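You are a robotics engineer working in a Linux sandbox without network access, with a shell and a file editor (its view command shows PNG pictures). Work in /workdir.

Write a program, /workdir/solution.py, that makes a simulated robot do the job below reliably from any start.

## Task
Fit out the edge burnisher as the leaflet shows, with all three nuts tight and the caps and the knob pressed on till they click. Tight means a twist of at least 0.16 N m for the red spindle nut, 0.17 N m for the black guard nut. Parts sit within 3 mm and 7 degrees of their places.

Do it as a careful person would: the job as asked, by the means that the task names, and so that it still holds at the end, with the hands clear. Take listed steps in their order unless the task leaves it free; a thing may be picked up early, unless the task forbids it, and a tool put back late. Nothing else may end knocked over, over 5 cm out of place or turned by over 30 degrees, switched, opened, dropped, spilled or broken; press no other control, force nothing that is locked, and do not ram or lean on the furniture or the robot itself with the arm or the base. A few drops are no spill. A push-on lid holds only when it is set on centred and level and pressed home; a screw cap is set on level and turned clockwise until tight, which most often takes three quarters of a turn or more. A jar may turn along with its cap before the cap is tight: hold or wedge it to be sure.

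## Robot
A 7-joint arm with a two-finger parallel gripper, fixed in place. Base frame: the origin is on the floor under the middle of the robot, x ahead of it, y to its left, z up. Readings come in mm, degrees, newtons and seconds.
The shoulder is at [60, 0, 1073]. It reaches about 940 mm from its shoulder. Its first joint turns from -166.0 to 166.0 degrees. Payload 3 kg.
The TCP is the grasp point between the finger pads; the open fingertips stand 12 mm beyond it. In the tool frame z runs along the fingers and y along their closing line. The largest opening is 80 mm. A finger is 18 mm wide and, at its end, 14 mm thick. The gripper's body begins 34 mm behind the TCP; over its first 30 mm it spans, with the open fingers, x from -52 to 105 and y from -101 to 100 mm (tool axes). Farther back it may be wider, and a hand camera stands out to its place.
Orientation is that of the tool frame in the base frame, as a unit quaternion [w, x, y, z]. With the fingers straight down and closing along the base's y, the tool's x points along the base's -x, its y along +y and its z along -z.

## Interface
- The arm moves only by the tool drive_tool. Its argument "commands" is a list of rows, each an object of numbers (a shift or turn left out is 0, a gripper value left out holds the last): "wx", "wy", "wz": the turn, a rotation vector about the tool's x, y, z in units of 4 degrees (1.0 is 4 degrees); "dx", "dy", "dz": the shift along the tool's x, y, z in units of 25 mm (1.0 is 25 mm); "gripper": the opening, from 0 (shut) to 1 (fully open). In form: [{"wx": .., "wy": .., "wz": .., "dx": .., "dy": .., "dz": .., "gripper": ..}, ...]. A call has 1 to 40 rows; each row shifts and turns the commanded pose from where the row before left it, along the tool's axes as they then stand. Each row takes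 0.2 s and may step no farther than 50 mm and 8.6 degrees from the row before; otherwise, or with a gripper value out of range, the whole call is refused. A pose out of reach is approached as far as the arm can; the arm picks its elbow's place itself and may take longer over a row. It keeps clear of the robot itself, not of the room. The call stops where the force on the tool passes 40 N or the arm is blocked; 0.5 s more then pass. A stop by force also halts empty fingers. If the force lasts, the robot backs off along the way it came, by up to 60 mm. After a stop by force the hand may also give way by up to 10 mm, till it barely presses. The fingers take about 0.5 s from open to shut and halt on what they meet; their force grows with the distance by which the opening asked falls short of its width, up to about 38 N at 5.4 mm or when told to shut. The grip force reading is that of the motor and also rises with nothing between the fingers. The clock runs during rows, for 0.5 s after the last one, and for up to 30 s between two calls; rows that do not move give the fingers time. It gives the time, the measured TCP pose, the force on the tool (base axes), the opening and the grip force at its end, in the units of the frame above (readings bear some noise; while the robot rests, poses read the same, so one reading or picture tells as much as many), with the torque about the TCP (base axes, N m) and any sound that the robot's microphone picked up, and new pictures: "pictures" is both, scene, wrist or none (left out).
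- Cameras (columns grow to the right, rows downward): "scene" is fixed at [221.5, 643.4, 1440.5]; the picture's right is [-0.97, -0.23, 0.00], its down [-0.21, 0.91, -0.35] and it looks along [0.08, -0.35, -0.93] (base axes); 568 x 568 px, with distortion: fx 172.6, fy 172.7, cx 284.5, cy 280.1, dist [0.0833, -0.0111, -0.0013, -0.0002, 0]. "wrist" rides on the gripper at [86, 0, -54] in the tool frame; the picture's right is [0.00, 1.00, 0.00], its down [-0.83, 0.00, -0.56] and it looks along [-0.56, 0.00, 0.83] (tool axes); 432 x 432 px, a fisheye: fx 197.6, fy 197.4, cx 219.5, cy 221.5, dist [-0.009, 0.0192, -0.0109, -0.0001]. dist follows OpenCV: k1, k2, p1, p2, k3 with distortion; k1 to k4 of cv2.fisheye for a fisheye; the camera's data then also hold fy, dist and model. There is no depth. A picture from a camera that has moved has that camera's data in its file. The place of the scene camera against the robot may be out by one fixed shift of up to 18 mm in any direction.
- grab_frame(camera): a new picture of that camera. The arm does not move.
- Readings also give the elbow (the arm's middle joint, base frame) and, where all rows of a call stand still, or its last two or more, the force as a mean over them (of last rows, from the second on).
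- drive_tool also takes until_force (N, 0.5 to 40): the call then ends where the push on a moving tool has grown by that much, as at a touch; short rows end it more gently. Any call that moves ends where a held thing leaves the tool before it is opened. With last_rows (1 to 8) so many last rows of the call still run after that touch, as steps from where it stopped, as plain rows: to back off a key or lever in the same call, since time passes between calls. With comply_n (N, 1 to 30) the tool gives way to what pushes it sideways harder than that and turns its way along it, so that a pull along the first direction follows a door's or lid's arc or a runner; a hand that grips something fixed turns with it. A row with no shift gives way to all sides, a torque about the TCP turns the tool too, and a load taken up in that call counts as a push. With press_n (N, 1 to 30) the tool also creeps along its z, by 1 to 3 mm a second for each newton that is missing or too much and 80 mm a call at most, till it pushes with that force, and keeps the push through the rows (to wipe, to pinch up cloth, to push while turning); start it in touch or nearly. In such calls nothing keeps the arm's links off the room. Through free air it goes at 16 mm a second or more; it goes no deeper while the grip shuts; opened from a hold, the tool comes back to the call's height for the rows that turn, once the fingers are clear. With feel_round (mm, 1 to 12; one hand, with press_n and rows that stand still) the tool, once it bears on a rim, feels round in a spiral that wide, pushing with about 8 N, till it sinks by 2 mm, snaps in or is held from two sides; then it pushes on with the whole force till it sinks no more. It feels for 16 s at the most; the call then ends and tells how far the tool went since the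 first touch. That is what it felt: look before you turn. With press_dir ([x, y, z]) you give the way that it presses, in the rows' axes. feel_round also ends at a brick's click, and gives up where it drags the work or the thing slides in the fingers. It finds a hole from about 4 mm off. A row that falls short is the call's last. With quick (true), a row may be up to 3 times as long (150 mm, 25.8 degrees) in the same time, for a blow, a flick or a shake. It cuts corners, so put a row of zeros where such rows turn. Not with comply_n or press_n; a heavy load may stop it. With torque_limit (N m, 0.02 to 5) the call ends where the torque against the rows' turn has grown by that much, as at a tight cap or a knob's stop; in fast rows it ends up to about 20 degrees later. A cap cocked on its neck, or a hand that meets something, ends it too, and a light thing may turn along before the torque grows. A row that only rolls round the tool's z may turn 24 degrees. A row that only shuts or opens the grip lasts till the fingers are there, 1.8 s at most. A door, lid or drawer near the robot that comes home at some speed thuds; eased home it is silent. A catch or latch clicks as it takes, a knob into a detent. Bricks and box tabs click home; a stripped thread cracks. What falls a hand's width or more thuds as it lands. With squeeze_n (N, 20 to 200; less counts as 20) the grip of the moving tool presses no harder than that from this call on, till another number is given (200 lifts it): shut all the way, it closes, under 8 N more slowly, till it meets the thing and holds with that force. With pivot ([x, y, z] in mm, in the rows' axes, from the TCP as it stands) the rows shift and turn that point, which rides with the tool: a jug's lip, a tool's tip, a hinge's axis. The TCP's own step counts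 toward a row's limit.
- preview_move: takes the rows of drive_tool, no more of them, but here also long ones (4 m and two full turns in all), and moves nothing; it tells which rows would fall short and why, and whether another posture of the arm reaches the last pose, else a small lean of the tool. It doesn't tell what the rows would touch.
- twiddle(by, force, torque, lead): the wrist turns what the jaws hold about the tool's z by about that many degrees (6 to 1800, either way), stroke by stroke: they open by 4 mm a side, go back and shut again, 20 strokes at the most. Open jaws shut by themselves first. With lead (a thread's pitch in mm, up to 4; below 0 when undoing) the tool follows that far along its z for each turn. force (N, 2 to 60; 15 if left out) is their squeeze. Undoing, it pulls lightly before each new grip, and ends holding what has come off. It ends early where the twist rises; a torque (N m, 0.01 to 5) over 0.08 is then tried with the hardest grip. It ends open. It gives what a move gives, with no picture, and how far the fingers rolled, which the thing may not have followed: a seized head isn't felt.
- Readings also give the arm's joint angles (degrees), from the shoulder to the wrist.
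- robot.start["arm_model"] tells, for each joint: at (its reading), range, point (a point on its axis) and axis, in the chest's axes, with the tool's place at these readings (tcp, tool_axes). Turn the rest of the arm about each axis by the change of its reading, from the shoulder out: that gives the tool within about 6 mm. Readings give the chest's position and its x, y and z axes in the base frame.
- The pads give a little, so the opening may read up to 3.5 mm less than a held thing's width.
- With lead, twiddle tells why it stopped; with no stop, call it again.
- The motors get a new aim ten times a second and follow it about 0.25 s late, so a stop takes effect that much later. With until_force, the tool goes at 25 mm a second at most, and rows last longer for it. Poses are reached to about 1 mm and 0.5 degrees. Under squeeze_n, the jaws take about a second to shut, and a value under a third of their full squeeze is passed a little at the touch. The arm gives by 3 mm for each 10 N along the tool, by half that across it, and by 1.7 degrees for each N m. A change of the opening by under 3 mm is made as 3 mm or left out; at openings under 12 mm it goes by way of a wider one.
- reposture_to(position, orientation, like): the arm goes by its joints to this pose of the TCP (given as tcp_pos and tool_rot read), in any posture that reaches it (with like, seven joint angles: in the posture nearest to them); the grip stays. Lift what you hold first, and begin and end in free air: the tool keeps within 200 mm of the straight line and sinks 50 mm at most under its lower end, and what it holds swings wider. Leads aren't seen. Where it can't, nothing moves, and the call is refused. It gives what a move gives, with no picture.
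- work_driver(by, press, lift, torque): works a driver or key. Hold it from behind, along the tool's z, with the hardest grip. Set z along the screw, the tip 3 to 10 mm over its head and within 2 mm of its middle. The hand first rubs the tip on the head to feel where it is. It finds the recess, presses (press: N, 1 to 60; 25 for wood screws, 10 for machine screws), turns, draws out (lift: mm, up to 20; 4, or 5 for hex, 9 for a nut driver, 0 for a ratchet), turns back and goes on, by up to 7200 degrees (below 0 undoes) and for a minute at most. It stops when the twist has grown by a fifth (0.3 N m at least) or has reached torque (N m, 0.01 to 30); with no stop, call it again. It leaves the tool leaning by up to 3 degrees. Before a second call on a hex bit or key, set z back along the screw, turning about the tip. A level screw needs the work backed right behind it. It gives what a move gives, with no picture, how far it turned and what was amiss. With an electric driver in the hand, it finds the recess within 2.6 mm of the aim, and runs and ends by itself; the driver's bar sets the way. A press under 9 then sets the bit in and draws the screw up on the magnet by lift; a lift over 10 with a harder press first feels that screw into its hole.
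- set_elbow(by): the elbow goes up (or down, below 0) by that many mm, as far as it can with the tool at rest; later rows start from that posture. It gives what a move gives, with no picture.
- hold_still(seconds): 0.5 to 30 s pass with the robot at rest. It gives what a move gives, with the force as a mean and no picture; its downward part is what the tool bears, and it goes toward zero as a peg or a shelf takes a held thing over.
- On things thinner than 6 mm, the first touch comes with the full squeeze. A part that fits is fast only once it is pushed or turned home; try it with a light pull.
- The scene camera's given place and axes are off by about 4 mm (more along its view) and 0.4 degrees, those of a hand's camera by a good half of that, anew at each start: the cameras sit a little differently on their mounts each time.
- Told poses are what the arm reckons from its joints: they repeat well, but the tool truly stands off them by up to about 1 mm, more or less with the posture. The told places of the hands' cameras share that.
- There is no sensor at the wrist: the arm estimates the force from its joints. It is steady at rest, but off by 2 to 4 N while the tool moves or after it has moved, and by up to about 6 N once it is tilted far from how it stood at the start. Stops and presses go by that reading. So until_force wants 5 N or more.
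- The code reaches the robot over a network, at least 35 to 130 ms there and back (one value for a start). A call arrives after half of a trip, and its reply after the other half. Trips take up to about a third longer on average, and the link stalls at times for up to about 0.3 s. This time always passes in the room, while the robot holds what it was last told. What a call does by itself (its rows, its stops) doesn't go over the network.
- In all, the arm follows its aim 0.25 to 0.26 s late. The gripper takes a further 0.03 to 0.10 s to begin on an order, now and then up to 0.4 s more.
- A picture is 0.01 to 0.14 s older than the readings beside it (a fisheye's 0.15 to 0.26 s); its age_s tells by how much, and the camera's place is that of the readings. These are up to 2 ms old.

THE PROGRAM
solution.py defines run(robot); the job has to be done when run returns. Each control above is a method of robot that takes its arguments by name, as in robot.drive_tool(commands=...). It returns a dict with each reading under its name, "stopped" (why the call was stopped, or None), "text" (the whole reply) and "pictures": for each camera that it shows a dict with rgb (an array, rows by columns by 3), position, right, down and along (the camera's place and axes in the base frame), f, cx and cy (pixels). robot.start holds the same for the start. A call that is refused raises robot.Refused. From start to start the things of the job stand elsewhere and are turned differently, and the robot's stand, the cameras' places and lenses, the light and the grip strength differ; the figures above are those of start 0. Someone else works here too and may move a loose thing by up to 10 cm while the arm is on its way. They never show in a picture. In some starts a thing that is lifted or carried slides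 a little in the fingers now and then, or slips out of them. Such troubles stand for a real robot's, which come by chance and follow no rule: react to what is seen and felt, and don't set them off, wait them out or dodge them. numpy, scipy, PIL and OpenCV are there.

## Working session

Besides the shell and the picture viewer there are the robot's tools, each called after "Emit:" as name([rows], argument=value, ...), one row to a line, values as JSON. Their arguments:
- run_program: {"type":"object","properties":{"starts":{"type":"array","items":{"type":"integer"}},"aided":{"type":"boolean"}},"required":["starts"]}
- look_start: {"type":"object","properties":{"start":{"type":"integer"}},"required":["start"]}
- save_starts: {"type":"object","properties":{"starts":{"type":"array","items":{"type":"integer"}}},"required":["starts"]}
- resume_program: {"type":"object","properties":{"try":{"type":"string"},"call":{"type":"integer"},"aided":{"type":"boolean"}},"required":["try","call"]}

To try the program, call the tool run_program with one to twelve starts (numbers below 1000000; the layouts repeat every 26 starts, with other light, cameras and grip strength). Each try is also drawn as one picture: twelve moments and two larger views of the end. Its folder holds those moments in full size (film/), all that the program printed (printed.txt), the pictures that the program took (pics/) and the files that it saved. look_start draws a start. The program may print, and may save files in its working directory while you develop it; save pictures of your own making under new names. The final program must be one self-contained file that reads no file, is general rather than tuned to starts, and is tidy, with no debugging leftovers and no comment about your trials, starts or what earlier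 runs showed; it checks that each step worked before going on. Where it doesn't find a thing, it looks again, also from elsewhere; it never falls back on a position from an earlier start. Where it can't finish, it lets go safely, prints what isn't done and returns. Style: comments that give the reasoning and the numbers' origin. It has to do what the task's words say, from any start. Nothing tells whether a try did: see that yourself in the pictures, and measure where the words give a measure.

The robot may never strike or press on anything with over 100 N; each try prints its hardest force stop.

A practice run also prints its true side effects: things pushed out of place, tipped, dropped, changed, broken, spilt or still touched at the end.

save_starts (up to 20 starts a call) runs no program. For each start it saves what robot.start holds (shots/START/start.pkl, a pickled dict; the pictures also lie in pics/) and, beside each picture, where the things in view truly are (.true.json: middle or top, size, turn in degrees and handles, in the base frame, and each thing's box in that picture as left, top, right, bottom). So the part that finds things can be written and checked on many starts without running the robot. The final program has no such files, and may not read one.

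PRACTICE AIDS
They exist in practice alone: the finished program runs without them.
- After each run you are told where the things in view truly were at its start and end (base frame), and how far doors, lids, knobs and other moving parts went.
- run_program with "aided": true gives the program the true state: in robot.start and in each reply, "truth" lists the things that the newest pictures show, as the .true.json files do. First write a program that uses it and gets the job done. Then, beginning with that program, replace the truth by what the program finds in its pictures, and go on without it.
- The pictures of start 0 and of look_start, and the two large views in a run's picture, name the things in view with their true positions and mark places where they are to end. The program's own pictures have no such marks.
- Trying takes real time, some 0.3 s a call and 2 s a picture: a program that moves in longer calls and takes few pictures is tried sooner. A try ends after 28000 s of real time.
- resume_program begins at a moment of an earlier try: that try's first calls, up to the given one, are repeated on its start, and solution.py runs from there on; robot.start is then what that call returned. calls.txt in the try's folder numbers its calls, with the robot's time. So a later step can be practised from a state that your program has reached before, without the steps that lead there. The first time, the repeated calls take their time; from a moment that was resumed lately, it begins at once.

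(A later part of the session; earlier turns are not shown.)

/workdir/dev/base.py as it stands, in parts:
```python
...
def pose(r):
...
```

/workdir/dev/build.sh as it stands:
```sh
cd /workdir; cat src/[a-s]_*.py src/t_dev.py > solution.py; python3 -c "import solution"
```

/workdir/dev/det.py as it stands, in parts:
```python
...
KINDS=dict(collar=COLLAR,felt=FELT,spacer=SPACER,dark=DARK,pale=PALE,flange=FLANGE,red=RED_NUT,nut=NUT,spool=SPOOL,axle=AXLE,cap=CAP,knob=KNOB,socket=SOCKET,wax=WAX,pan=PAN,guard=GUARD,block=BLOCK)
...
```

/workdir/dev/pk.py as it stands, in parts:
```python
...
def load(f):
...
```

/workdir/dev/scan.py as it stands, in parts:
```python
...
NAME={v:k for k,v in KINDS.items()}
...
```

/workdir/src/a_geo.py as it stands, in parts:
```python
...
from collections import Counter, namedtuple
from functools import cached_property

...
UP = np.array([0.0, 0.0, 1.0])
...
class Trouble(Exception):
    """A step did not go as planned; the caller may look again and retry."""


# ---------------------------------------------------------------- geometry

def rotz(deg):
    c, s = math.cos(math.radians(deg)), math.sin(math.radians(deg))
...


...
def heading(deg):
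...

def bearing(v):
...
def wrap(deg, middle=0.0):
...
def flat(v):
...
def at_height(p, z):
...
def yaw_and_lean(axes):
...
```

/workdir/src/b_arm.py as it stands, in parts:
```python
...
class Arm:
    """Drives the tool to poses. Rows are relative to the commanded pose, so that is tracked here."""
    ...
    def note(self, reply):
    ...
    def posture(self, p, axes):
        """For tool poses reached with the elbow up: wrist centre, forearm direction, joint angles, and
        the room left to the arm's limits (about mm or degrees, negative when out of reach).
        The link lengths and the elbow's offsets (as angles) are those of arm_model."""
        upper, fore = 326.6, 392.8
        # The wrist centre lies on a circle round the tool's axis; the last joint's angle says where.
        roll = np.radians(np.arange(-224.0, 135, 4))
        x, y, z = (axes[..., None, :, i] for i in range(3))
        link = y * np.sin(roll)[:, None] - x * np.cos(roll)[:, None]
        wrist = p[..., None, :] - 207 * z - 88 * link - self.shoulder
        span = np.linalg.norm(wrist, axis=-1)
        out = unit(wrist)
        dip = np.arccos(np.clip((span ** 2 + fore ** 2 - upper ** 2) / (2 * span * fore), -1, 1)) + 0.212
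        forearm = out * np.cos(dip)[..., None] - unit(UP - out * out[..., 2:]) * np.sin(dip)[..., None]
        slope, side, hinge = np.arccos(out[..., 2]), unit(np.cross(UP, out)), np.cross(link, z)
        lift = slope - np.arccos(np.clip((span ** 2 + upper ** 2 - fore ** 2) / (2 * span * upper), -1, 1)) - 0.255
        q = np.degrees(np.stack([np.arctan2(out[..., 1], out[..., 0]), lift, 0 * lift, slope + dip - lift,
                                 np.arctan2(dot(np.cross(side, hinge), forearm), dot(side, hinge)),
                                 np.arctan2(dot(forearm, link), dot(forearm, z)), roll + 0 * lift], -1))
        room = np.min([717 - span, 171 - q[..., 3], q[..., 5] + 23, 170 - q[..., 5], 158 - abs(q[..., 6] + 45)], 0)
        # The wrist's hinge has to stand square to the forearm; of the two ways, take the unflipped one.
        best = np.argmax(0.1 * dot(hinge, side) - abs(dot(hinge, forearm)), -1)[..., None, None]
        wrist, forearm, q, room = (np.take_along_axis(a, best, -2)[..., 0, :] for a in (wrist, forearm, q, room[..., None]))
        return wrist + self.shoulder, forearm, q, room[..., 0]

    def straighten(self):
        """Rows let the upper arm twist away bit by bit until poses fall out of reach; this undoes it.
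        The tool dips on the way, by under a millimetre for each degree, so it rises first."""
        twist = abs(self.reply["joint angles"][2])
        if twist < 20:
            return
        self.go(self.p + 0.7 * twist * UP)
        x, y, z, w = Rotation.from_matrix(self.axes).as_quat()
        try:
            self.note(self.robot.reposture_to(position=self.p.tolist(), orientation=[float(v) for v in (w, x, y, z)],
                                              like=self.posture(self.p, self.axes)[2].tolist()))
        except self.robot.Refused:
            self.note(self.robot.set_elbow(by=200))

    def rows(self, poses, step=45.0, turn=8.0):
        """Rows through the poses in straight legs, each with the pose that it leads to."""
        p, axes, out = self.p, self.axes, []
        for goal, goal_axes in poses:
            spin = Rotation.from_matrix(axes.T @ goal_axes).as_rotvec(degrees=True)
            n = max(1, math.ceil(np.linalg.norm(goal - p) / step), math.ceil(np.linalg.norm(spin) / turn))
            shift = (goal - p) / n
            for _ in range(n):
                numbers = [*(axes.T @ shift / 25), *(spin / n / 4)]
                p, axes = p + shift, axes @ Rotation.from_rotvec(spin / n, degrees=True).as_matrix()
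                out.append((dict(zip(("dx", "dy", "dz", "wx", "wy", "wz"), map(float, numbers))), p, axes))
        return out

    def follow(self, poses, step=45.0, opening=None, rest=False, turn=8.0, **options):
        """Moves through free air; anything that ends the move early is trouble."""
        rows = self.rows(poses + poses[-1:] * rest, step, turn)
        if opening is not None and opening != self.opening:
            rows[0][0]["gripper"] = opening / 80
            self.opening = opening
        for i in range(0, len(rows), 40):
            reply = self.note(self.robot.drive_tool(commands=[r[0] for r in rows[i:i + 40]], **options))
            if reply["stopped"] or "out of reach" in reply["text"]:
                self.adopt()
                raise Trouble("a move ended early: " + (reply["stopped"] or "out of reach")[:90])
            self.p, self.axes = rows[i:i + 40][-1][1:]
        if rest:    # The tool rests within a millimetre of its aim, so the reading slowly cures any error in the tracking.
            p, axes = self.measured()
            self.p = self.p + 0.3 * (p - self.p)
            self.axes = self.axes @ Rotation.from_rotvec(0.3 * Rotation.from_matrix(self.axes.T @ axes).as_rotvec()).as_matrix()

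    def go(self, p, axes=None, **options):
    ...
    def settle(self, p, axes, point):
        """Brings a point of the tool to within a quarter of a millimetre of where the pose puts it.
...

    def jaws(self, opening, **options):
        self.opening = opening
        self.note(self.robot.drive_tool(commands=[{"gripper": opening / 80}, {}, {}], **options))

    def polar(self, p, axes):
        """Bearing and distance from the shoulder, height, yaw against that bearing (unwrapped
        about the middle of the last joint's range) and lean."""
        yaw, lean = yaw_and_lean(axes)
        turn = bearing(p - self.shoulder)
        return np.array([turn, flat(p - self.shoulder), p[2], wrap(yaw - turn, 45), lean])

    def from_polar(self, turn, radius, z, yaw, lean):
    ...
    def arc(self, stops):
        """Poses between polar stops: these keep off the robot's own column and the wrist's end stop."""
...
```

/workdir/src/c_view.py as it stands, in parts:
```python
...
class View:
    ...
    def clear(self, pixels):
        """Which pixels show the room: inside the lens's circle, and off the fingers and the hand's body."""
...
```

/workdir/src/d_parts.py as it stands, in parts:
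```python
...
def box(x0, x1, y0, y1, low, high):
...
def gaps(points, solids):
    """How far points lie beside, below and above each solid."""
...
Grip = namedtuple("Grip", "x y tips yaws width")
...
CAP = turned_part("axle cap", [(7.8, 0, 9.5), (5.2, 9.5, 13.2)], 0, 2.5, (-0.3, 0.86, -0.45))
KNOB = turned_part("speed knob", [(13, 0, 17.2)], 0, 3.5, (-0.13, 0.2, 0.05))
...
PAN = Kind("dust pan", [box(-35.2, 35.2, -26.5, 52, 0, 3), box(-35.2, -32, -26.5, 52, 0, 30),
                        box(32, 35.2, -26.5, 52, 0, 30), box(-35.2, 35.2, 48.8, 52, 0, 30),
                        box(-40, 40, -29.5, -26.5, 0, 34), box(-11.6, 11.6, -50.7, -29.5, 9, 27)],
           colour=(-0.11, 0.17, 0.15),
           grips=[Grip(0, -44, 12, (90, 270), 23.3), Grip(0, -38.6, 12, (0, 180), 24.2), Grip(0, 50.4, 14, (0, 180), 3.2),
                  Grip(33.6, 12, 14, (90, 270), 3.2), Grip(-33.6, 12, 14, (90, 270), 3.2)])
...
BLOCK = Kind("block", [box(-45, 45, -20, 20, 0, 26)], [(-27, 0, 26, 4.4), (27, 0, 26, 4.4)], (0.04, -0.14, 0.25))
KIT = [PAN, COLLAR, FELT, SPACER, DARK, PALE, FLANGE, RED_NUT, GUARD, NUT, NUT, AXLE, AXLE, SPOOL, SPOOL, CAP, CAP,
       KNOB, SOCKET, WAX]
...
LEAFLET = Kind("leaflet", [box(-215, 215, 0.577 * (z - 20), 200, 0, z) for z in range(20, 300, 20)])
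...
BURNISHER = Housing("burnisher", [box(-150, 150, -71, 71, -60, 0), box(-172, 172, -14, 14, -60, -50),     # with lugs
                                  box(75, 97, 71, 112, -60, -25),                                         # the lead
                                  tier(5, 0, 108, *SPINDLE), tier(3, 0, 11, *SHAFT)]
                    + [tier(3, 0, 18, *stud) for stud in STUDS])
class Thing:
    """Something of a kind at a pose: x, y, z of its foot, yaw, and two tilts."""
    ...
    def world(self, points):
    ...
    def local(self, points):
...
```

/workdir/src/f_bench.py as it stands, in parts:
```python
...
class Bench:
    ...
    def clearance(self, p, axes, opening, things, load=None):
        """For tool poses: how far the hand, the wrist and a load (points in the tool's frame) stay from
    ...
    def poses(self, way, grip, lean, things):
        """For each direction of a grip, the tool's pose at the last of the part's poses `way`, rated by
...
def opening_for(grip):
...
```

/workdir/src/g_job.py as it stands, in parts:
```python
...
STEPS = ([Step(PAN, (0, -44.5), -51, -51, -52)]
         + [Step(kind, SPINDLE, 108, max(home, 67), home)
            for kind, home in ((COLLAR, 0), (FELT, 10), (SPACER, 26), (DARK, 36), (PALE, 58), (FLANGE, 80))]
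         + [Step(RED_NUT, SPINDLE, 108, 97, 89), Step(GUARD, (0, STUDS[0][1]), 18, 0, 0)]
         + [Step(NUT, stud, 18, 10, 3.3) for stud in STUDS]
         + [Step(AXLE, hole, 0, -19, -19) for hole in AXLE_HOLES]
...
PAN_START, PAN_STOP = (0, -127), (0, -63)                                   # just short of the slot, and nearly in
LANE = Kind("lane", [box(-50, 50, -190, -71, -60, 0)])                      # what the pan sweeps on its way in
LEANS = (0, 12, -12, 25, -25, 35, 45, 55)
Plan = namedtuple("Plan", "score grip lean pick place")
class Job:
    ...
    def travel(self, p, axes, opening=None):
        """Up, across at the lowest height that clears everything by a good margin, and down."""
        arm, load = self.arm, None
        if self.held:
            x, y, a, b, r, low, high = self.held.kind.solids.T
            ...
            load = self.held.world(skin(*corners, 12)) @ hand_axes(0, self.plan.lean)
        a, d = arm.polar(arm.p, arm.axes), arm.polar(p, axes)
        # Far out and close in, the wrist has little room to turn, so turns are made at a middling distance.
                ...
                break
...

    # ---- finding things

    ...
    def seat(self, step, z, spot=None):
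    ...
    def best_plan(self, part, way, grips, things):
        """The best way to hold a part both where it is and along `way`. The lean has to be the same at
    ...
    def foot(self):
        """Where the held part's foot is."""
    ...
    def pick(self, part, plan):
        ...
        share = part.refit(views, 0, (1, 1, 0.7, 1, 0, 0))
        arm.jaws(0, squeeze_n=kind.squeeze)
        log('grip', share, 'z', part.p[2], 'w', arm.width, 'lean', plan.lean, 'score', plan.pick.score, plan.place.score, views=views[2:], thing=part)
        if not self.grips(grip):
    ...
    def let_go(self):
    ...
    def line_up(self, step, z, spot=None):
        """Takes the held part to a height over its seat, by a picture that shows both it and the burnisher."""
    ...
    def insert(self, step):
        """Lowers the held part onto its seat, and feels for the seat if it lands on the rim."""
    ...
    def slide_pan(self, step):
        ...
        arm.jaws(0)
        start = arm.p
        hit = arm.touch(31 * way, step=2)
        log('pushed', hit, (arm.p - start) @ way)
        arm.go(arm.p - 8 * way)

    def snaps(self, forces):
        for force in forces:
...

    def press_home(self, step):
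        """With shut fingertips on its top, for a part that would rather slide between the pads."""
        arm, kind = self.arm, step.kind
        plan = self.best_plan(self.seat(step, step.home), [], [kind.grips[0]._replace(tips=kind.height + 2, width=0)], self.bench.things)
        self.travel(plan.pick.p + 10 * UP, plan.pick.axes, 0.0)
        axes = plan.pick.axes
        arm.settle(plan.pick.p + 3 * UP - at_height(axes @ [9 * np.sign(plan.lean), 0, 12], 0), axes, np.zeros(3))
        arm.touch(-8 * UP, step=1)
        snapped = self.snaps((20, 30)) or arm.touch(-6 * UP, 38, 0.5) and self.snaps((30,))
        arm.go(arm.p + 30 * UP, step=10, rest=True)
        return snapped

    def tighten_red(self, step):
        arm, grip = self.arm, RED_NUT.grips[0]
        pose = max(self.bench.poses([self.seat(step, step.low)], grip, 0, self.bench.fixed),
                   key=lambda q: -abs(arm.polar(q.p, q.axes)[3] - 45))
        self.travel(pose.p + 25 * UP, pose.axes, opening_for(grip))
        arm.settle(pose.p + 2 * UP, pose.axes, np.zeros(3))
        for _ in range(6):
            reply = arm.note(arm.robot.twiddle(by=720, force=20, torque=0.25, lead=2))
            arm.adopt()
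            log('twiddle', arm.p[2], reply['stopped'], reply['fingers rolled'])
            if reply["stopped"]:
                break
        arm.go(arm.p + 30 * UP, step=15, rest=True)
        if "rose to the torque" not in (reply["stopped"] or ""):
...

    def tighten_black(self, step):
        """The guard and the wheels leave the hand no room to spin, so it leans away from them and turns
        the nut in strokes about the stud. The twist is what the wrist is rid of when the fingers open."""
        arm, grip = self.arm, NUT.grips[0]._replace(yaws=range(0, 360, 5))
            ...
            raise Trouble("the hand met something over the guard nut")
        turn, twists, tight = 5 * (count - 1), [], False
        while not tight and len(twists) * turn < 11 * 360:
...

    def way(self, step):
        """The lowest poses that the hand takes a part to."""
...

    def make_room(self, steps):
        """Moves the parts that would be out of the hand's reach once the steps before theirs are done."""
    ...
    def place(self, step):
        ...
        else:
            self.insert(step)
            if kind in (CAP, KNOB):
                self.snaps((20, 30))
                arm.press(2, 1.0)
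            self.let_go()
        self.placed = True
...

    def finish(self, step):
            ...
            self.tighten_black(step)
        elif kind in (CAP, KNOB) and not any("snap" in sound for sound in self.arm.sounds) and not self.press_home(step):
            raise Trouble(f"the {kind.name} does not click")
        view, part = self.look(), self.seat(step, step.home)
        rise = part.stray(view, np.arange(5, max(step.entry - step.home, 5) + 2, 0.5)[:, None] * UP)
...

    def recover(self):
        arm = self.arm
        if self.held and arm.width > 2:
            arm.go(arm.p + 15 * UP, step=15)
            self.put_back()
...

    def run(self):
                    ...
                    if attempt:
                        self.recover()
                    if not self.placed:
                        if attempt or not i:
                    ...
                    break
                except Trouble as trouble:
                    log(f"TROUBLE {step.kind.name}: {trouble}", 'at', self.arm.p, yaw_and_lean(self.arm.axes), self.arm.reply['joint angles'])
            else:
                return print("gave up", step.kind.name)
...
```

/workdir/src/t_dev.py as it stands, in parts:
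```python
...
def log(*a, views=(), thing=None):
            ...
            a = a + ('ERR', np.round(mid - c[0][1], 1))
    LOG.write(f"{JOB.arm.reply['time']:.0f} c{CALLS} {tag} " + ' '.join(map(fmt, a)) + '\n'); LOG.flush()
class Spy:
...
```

```bash
cd /workdir && python3 - <<'E'
import re
def sub(f,a,b,n=1):
    s=open(f).read(); assert s.count(a)>=1,(f,a); open(f,'w').write(s.replace(a,b,n))
B,D,G='src/b_arm.py','src/d_parts.py','src/g_job.py'
sub('src/a_geo.py','''    """A step did not go as planned; the caller may look again and retry."""
''','''    """A step did not go as planned; the caller may look again and retry."""


class OutOfReach(Trouble):
    """The arm fell short of a pose."""
''')
sub(B,'''        room = np.min([717 - span, 171 - q[..., 3], q[..., 5] + 23, 170 - q[..., 5], 158 - abs(q[..., 6] + 45)], 0)
''','''        # With the forearm nearly in line with the tool, the wrist flips unless it is level.
        room = np.min([717 - span, 171 - q[..., 3], q[..., 5] + 23, 170 - q[..., 5], 158 - abs(q[..., 6] + 45),
                       np.maximum(q[..., 5] - 8, 40 - abs(q[..., 4]))], 0)
''')
s=open(B).read(); i=s.index('    def straighten'); j=s.index('    def rows')
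s=s[:i]+'''    def reposture(self, p, axes):
        """Goes by the joints to the elbow-up posture of a pose."""
        x, y, z, w = map(float, Rotation.from_matrix(axes).as_quat())
        try:
            self.note(self.robot.reposture_to(position=p.tolist(), orientation=[w, x, y, z], like=self.posture(p, axes)[2].tolist()))
            self.p, self.axes = p, axes
        except self.robot.Refused:
            self.note(self.robot.set_elbow(by=200))

    def straighten(self):
        """Rows let the upper arm twist away bit by bit until poses fall out of reach; this undoes it.
        The tool dips on the way, by under a millimetre for each degree, so it rises first."""
        twist = abs(self.reply["joint angles"][2])
        if twist > 20:
            self.go(self.p + 0.7 * twist * UP)
            self.reposture(self.p, self.axes)

    def untangle(self):
        """After falling short: up and in as far as it can, and then by the joints to an easy posture."""
        turn, radius = self.polar(self.p, self.axes)[:2]
        with suppress(OutOfReach):
            self.go(at_height(self.p + (np.clip(radius, 450, 600) - radius) * heading(turn), max(self.p[2] + 100, 1050)))
        self.reposture(*self.from_polar(turn, 520, 1080, 45, 0))

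'''+s[j:]
open(B,'w').write(s)
sub(B,'''                raise Trouble("a move ended early: " + (reply["stopped"] or "out of reach")[:90])
''','''                raise Trouble(reply["stopped"].split(";")[0]) if reply["stopped"] else OutOfReach("a pose is out of reach")
''')
sub(B,'''    def jaws(self, opening, **options):
        self.opening = opening
        self.note(self.robot.drive_tool(commands=[{"gripper": opening / 80}, {}, {}], **options))
''','''    def wind(self, p, axes, torque):
        """Turns slowly toward a pose; tells whether the twist against it grew by `torque`."""
        rows = self.rows([(p, axes)], turn=2)
        reply = self.note(self.robot.drive_tool(commands=[r[0] for r in rows], torque_limit=torque))
        self.p, self.axes = self.measured() if reply["stopped"] else (p, axes)
        log('wind', reply['stopped'] and reply['stopped'][:60])
        return "torque" in (reply["stopped"] or "")

    def jaws(self, opening):
        self.opening = opening
        self.note(self.robot.drive_tool(commands=[{"gripper": opening / 80}, {}, {}]))

    def pinch(self, width, squeeze):
        """Shuts on something about `width` wide, in the smallest steps that the fingers make, so as not to strike it."""
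        steps = [{"gripper": max(width + more, 0) / 80} for more in (6, 3, 0, -3) if 12 < width + more < self.opening]
        self.opening = 0
        self.note(self.robot.drive_tool(commands=steps + [{"gripper": 0}, {}, {}], squeeze_n=squeeze))
''')
sub(B,'''        """Bearing and distance from the shoulder, height, yaw against that bearing (unwrapped
        about the middle of the last joint's range) and lean."""
        yaw, lean = yaw_and_lean(axes)
        turn = bearing(p - self.shoulder)
        return np.array([turn, flat(p - self.shoulder), p[2], wrap(yaw - turn, 45), lean])
''','''        """Bearing and distance from the shoulder, height, yaw against that bearing (unwrapped
        as the last joint has it) and lean."""
        yaw, lean = yaw_and_lean(axes)
        turn, roll = bearing(p - self.shoulder), self.posture(p, axes)[2][6]
        return np.array([turn, flat(p - self.shoulder), p[2], wrap(yaw - turn, -roll), lean])
''')
sub('src/a_geo.py','from functools import','from contextlib import suppress\nfrom functools import')
sub(D,'''box(-35.2, 35.2, 48.8, 52, 0, 30),
                        box(-40''','''box(-35.2, 35.2, 48.8, 52, 0, 30),
                        box(-35.2, 35.2, -26.5, -23.3, 0, 30), box(-40''')
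sub(D,'Grip(0, -38.6, 12, (0, 180), 24.2)','Grip(0, -37, 12, (0, 180), 27.5)')
s=open(G).read(); i=s.index('        a, d = arm.polar(arm.p'); j=s.index('    # ---- finding things')
s=s[:i]+'''        legs = self.route(p, axes, max(arm.width, opening or 0), load)
        arm.follow(legs[0])
        arm.straighten()
        arm.follow(legs[0][-1:] + legs[1], opening=opening, rest=True)

    def route(self, p, axes, opening, load):
        """Far out and close in, the wrist has little room to turn, so the turns are made at a middling
        distance, and with the hand upright if a leaning one would run out of reach or flip the wrist."""
        arm, routes = self.arm, []
        a, d = arm.polar(arm.p, arm.axes), arm.polar(p, axes)
        for low, high in (([400, -270, -90], [700, 270, 90]), ([450, -100, 0], [620, 190, 0])):
            b, c = a.copy(), d.copy()
            for stop in (b, c):
                stop[[1, 3, 4]] = np.clip(stop[[1, 3, 4]], low, high)
            for z in np.arange(max(a[2], d[2]), max(a[2] + 1, 1120), 15):
                legs = [arm.arc([np.r_[s[:2], z, s[3:]] for s in stops]) for stops in ((a, b, c), (c, d))]
                legs[0][:0] = [(at_height(arm.p, z), arm.axes)] * 2
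                ps, turns = map(np.array, zip(*legs[0], *legs[1]))
                if self.bench.clearance(ps, turns, opening, self.bench.things, load).min() > 32:
                    _, _, q, room = arm.posture(ps, turns)
                    ease = min(room.min() - min(room[0], room[-1], 8), 30 - abs(np.diff(q, axis=0)).max())
                    routes.append((ease, [legs[0], legs[1] + legs[1][-1:] + [(p, axes)]]))
                    break
            if routes and routes[-1][0] > -1:
                break
        if not routes:
            raise Trouble("there is no free way")
        if len(routes) > 1 or routes[0][0] <= -1: log('route', [r[0] for r in routes], a, d)
        return max(routes, key=lambda route: route[0])[1]

'''+s[j:]
open(G,'w').write(s)
sub(G,'LEANS = (0, 12, -12, 25, -25, 35, 45, 55)','LEANS = (0, 12, -12, 22, -22, 30, -30, 38, -38, 46, 55)')
sub(G,'        arm.jaws(0, squeeze_n=kind.squeeze)\n','        arm.pinch(grip.width, kind.squeeze)\n')
# black nut
s=open(G).read(); i=s.index('        turn, twists, tight = 5'); j=s.index('    def way(self')
s=s[:i]+'''        turn, done, tight = 5 * (count - 1), 0, 0
        while tight < 3 and done < 13 * 360:
            axes = poses[0].axes
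            arm.follow([(p + 0.5 * UP, axes), (p + 0.5 * UP, axes), (p, rotz(-4) @ axes)])
            arm.pinch(grip.width, 200)
            if not self.grips(grip):
                raise Trouble("the fingers did not close on the guard nut")
            if done > 6 * 360:
                tight = tight + 1 if arm.wind(p, rotz(-min(40, turn)) @ axes, 0.35) else 0
            arm.follow([(p, rotz(-turn) @ axes)])
            arm.jaws(opening_for(grip) - 3)
            done += turn - 4
        log('turns', done / 360)
        arm.go(arm.p + 25 * UP, step=15, rest=True)
        if tight < 3:
            raise Trouble("the guard nut does not come tight")

'''+s[j:]
open(G,'w').write(s)
sub(G,'''the nut in strokes about the stud. The twist is what the wrist is rid of when the fingers open."""''','''the nut in strokes about the stud. It is down after nearly seven turns. The torque reading wanders
        by up to 0.2 N m, so it counts as tight once the twist has grown by 0.35 N m in three strokes running;
        each stroke starts with open fingers, which puts the joints' friction into the baseline."""''')
# caps
s=open(G).read(); i=s.index('    def snaps'); j=s.index('    def tighten_red')
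s=s[:i]+'''    def press_home(self, step):
        """Pushes on its top with the fingertips shut: between the pads it would slide before it clicks."""
        arm, kind = self.arm, step.kind
        grip = kind.grips[0]._replace(tips=kind.height + 2, width=0)
        plan = self.best_plan(self.seat(step, step.home), [], [grip], self.bench.things)
        if plan.score < 0:
            raise Trouble(f"there is no room to press the {kind.name} on")
        p, axes = plan.pick.p - at_height(plan.pick.axes @ [9 * np.sign(plan.lean), 0, 12], 0), plan.pick.axes
        self.travel(p + 20 * UP, axes, 40.0)
        p = p + self.burnisher_in(self.look()).world([*step.spot, 0]) - self.seat(step, 0).p
        arm.jaws(0)
        arm.settle(p + 6 * UP, axes, np.zeros(3))
        arm.touch(-10 * UP, step=1)
        for force in (15, 22, 30, 30):
            if not self.clicked():
                arm.press(force)
                log('press', force, 'lean', plan.lean, 'z', arm.p[2] - p[2], arm.sounds, 'F', arm.reply['contact_force'])
        arm.go(arm.p + 30 * UP, step=10, opening=40.0, rest=True)
        if not self.clicked():
            raise Trouble(f"the {kind.name} does not click")

    def clicked(self):
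        return any("snap" in sound or "click" in sound for sound in self.arm.sounds)

'''+s[j:]
open(G,'w').write(s)
sub(G,'''            if kind in (CAP, KNOB):
                self.snaps((20, 30))
                arm.press(2, 1.0)
''','')
sub(G,'''        elif kind in (CAP, KNOB) and not any("snap" in sound for sound in self.arm.sounds) and not self.press_home(step):
            raise Trouble(f"the {kind.name} does not click")
''','''        elif kind in (CAP, KNOB) and not self.clicked():
            self.press_home(step)
''')
sub(G,'''    def recover(self):
        arm = self.arm
        if self.held and arm.width > 2:
''','''    def recover(self, trouble):
        arm = self.arm
        if isinstance(trouble, OutOfReach):
            arm.untangle()
        if self.held:
            arm.jaws(0)
        if self.held and arm.width > 1.5:
''')
sub(G,'''                        self.recover()
''','''                        self.recover(last)
''')
sub(G,'''                except Trouble as trouble:
''','''                except Trouble as trouble:
                    last = trouble
''')
sub('src/t_dev.py',"    LOG.write(","""    if a[0] == 'found': pickle.dump(dict(fixed=[t.pose for t in JOB.bench.fixed], loose=[(t.kind.name, t.pose.copy()) for t in JOB.bench.loose], spots=JOB.bench.spots, shoulder=JOB.arm.shoulder), open('world.pkl', 'wb'))
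    LOG.write(""")
E
cat > dev/plan3.py <<'E'
# offline dry run with routes, on stored worlds, optionally with one part moved
from scan import *
BYNAME={k.name:k for k in KIT+[BURNISHER,BLOCK]}
class Rb: start=pickle.load(open('shots/0/start.pkl','rb'))
OUT=[]
def log(*a,**k):
    if a[0]=='route' and max(a[1])<=-1: OUT.append(f'ROUTE{np.round(a[1])}{a[2].round()}{a[3].round()}')
    elif a[0]=='route': OUT.append('r2')
    elif a[0]=='stroke': OUT.append(f'stroke{a[1]}')
    elif a[0]=='press': OUT.append(f'pressL{a[3]}')
class FakeArm(Arm):
    def measured(s): return (s.p,s.axes) if hasattr(s,'p') else Arm.measured(s)
    width=property(lambda s:s.opening)
    def follow(s,poses,step=0,opening=None,**k):
        s.p,s.axes=poses[-1]; s.opening=s.opening if opening is None else opening
    def straighten(s): pass
    def jaws(s,o): s.opening=o
    def pinch(s,w,q): s.opening=w
    def touch(s,shift,*a,**k): s.p=s.p+shift; return False
    def press(s,*a,**k): s.sounds.append('snap')
    def wind(s,*a): return True
    def picture(s): return None
class Dry(Job):
    def look(s): return None
    def burnisher_in(s,v): return s.burnisher
    def check_held(s,v): pass
    def survey(s,*a,**k): OUT.append('!!!survey')
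    def grips(s,g): return True
    def pick(s,part,plan):
        OUT.append(f'{NAME[part.kind]}:{plan.score:.0f}'+(f'/L{plan.lean}' if plan.lean else '')); Job.pick(s,part,plan)
    def set_down(s,spot): OUT.append('>aside'); return Job.set_down(s,spot)
    def tighten_red(s,step): pass
    def slide_pan(s,step): s.line_up(step,step.entry,PAN_START); s.let_go()
Thing.refit=lambda *a,**k:1; Thing.off_colour=lambda *a:0; Thing.stray=lambda *a:np.zeros(3)
def worlds():
    W={}
    for w in pickle.load(open('dev/worlds.pkl','rb')):
        st=int(w['f'].split('start')[1].split('/')[0]); r=pickle.load(open(f'shots/{st}/start.pkl','rb'))
        W[st]=dict(w,loose=[(KINDS[k].name,p) for k,p in w['loose']],shoulder=np.array(r['chest position'])+r['arm_model']['point'][0])
    for f in sorted(glob.glob('runs/*/world.pkl')):
        w=pickle.load(open(f,'rb'))
        if len(w['loose'])==21 and len(w['fixed'])==2: W[int(f.split('start')[1].split('/')[0])%26]=w
    return W
def make(w,seed):
    J=Dry(Rb); J.arm.__class__=FakeArm; J.arm.shoulder=w['shoulder']; B=J.bench; B.spots=w['spots']
    B.fixed=[Thing(k,p[:3],p[3]) for k,p in zip((BURNISHER,LEAFLET),w['fixed'])]; J.burnisher=B.fixed[0]
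    B.loose=[Thing(BYNAME[k],p[:3],p[3]) for k,p in w['loose']]; J.arm.p,J.arm.axes=J.arm.from_polar(bearing(J.burnisher.p),520,980,45,0)
    if seed:
        rng=np.random.default_rng(seed)
        for t in B.loose: t.pose[:2]+=rng.normal(0,1,2); t.pose[3]+=rng.normal(0,1)
        for t in rng.choice([t for t in B.loose if t.kind is not BLOCK],3,replace=False):
            for _ in range(50):
                q=Thing(t.kind,t.p+rng.uniform(50,100)*heading(rng.uniform(0,360)),t.yaw+rng.uniform(-20,20))
                if 280<flat(q.p-J.arm.shoulder)<880 and J.burnisher.local(q.p)[1]>-215 and all(gaps(o.local(q.p[None]),o.kind.solids)[0].min()>t.kind.radius+12 for o in B.things if o is not t): t.pose=q.pose; break
    return J
def job(a):
    st,seed=a; J=make(worlds()[st],seed); OUT.clear(); t=time.time(); step=STEPS[0]
    try:
        J.make_room(STEPS); OUT.append('|')
        for step in STEPS:
            J.place(step); J.finish(step); J.bench.fixed.append(J.seat(step,step.home))
    except Trouble as e: OUT.append(f'!!!{NAME[step.kind]} {e}')
    keep=[o for o,n in zip(OUT,OUT[1:]+['']) if ':' not in o and o not in('>aside','pressL0') and not(o[:6]=='stroke' and int(o[6:])>=70) or n=='>aside' or ':' in o and int(o.split(':')[1].split('/')[0])<6]
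    print(st,seed,round(time.time()-t),' '.join(keep),flush=True)
if __name__=='__main__':
    from multiprocessing import Pool
    Pool(2).map(job,[(st,seed) for seed in map(int,sys.argv[1:]) for st in sorted(worlds())],1)
E
sh dev/build.sh; time dev/py dev/plan3.py 0
```

```text
multiprocessing.pool.RemoteTraceback: 
"""
Traceback (most recent call last):
  File "/workdir/dev/plan3.py", line 59, in job
    J.make_room(STEPS); OUT.append('|')
    ~~~~~~~~~~~^^^^^^^
  File "/workdir/src/g_job.py", line 453, in make_room
    self.move_aside(part, self.way(step))
    ~~~~~~~~~~~~~~~^^^^^^^^^^^^^^^^^^^^^^
  File "/workdir/src/g_job.py", line 197, in move_aside
    self.pick(part, plan)
    ~~~~~~~~~^^^^^^^^^^^^
  File "/workdir/dev/plan3.py", line 30, in pick
    OUT.append(f'{NAME[part.kind]}:{plan.score:.0f}'+(f'/L{plan.lean}' if plan.lean else '')); Job.pick(s,part,plan)
                                                                                               ~~~~~~~~^^^^^^^^^^^^^
  File "/workdir/src/g_job.py", line 233, in pick
    log('look', kind.name, 'share', share, 'colour', part.off_colour(views), 'moved', part.pose - before, views=views, thing=part)
    ^^^
NameError: name 'log' is not defined
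"""

The above exception was the direct cause of the following exception:

Traceback (most recent call last):
  File "/workdir/dev/plan3.py", line 67, in <module>
    Pool(2).map(job,[(st,seed) for seed in map(int,sys.argv[1:]) for st in sorted(worlds())],1)
    ~~~~~~~~~~~^^^^^^^^^^^^^^^^^^^^^^^^^^^^^^^^^^^^^^^^^^^^^^^^^^^^^^^^^^^^^^^^^^^^^^^^^^^^^^^^
NameError: name 'log' is not defined

real	0m58.180s
user	1m44.392s
sys	0m8.125s
```

```bash
cd /workdir && sed -i 's/^class FakeArm(Arm):/import lib; lib.log=log\nclass FakeArm(Arm):/' dev/plan3.py && time dev/py dev/plan3.py 0
```

```text
0 0 23 spool:8/L12 | dark:16/L-12 knob:18 pan:18 r2
1 0 26 | knob:16 r2 ROUTE[ -6. -11.][ 42. 695. 855. 177.  38.][ 42. 861. 840. 178.  38.] r2
2 0 32 red:9 | pan:18 pressL22
3 0 33 | spool:16 r2 r2
4 0 22 | collar:15/L12
5 0 29 | axle:18 r2 r2
6 0 26 | spool:18 knob:15/L12 pan:14/L12 r2
7 0 25 |
8 0 29 | spool:16 axle:18
9 0 30 | axle:18 pan:18 guard:10/L46
10 0 21 | r2 r2 r2 stroke65
11 0 26 | collar:17 spool:17 nut:18 r2 r2
12 0 26 | socket:18
13 0 32 | collar:11 red:18 guard:12/L-30 r2 stroke65
14 0 30 | dark:15 red:18 r2 r2
15 0 26 | spool:16 cap:15/L-12 r2 r2 r2
real	3m47.394s
user	6m43.003s
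sys	0m29.451s
```

```bash
cd /workdir && python3 - <<'E'
def sub(f,a,b,n=1):
    s=open(f).read(); assert s.count(a)>=1,(f,a); open(f,'w').write(s.replace(a,b,n))
G='src/g_job.py'
sub(G,'''        start = arm.p
        hit = arm.touch(31 * way, step=2)
        log('pushed', hit, (arm.p - start) @ way)
        arm.go(arm.p - 8 * way)
''','''        start = arm.p       # 6 mm from the handle, less with a lean, and the pan has 18 mm to go
        for force in (7, 15):
            hit = arm.touch(start + 33 * way - arm.p, force)
            log('pushed', hit, (arm.p - start) @ way, 'lean', self.plan.lean)
        home = hit and (arm.p - start) @ way > 19
        arm.go(arm.p - 8 * way)
        if not home:
            raise Trouble("the pan does not go home")

    def release(self, step):
        """The hand cannot follow a part far down the spindle, so it feels whether the part has slid on
        by itself. One that has stuck is lifted a little, which squares it up, and let go again."""
        arm, grip = self.arm, self.plan.grip
        fall = self.burnisher.local(self.foot())[2] - step.home
        self.let_go()
        for _ in range(4):
            if fall < step.kind.height - grip.tips + 4:
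                return
            arm.jaws(grip.width - 7)
            stuck = self.grips(grip)
            if stuck:
                log('STUCK')
                arm.go(arm.p + 2 * UP)
            arm.jaws(opening_for(grip))
            if not stuck:
                return
        raise Trouble(f"the {step.kind.name} is stuck on the spindle")
''')
sub(G,'''            self.insert(step)
            self.let_go()
''','''            self.insert(step)
            self.release(step)
''')
E
sh dev/build.sh
```

```text
(no output)
```

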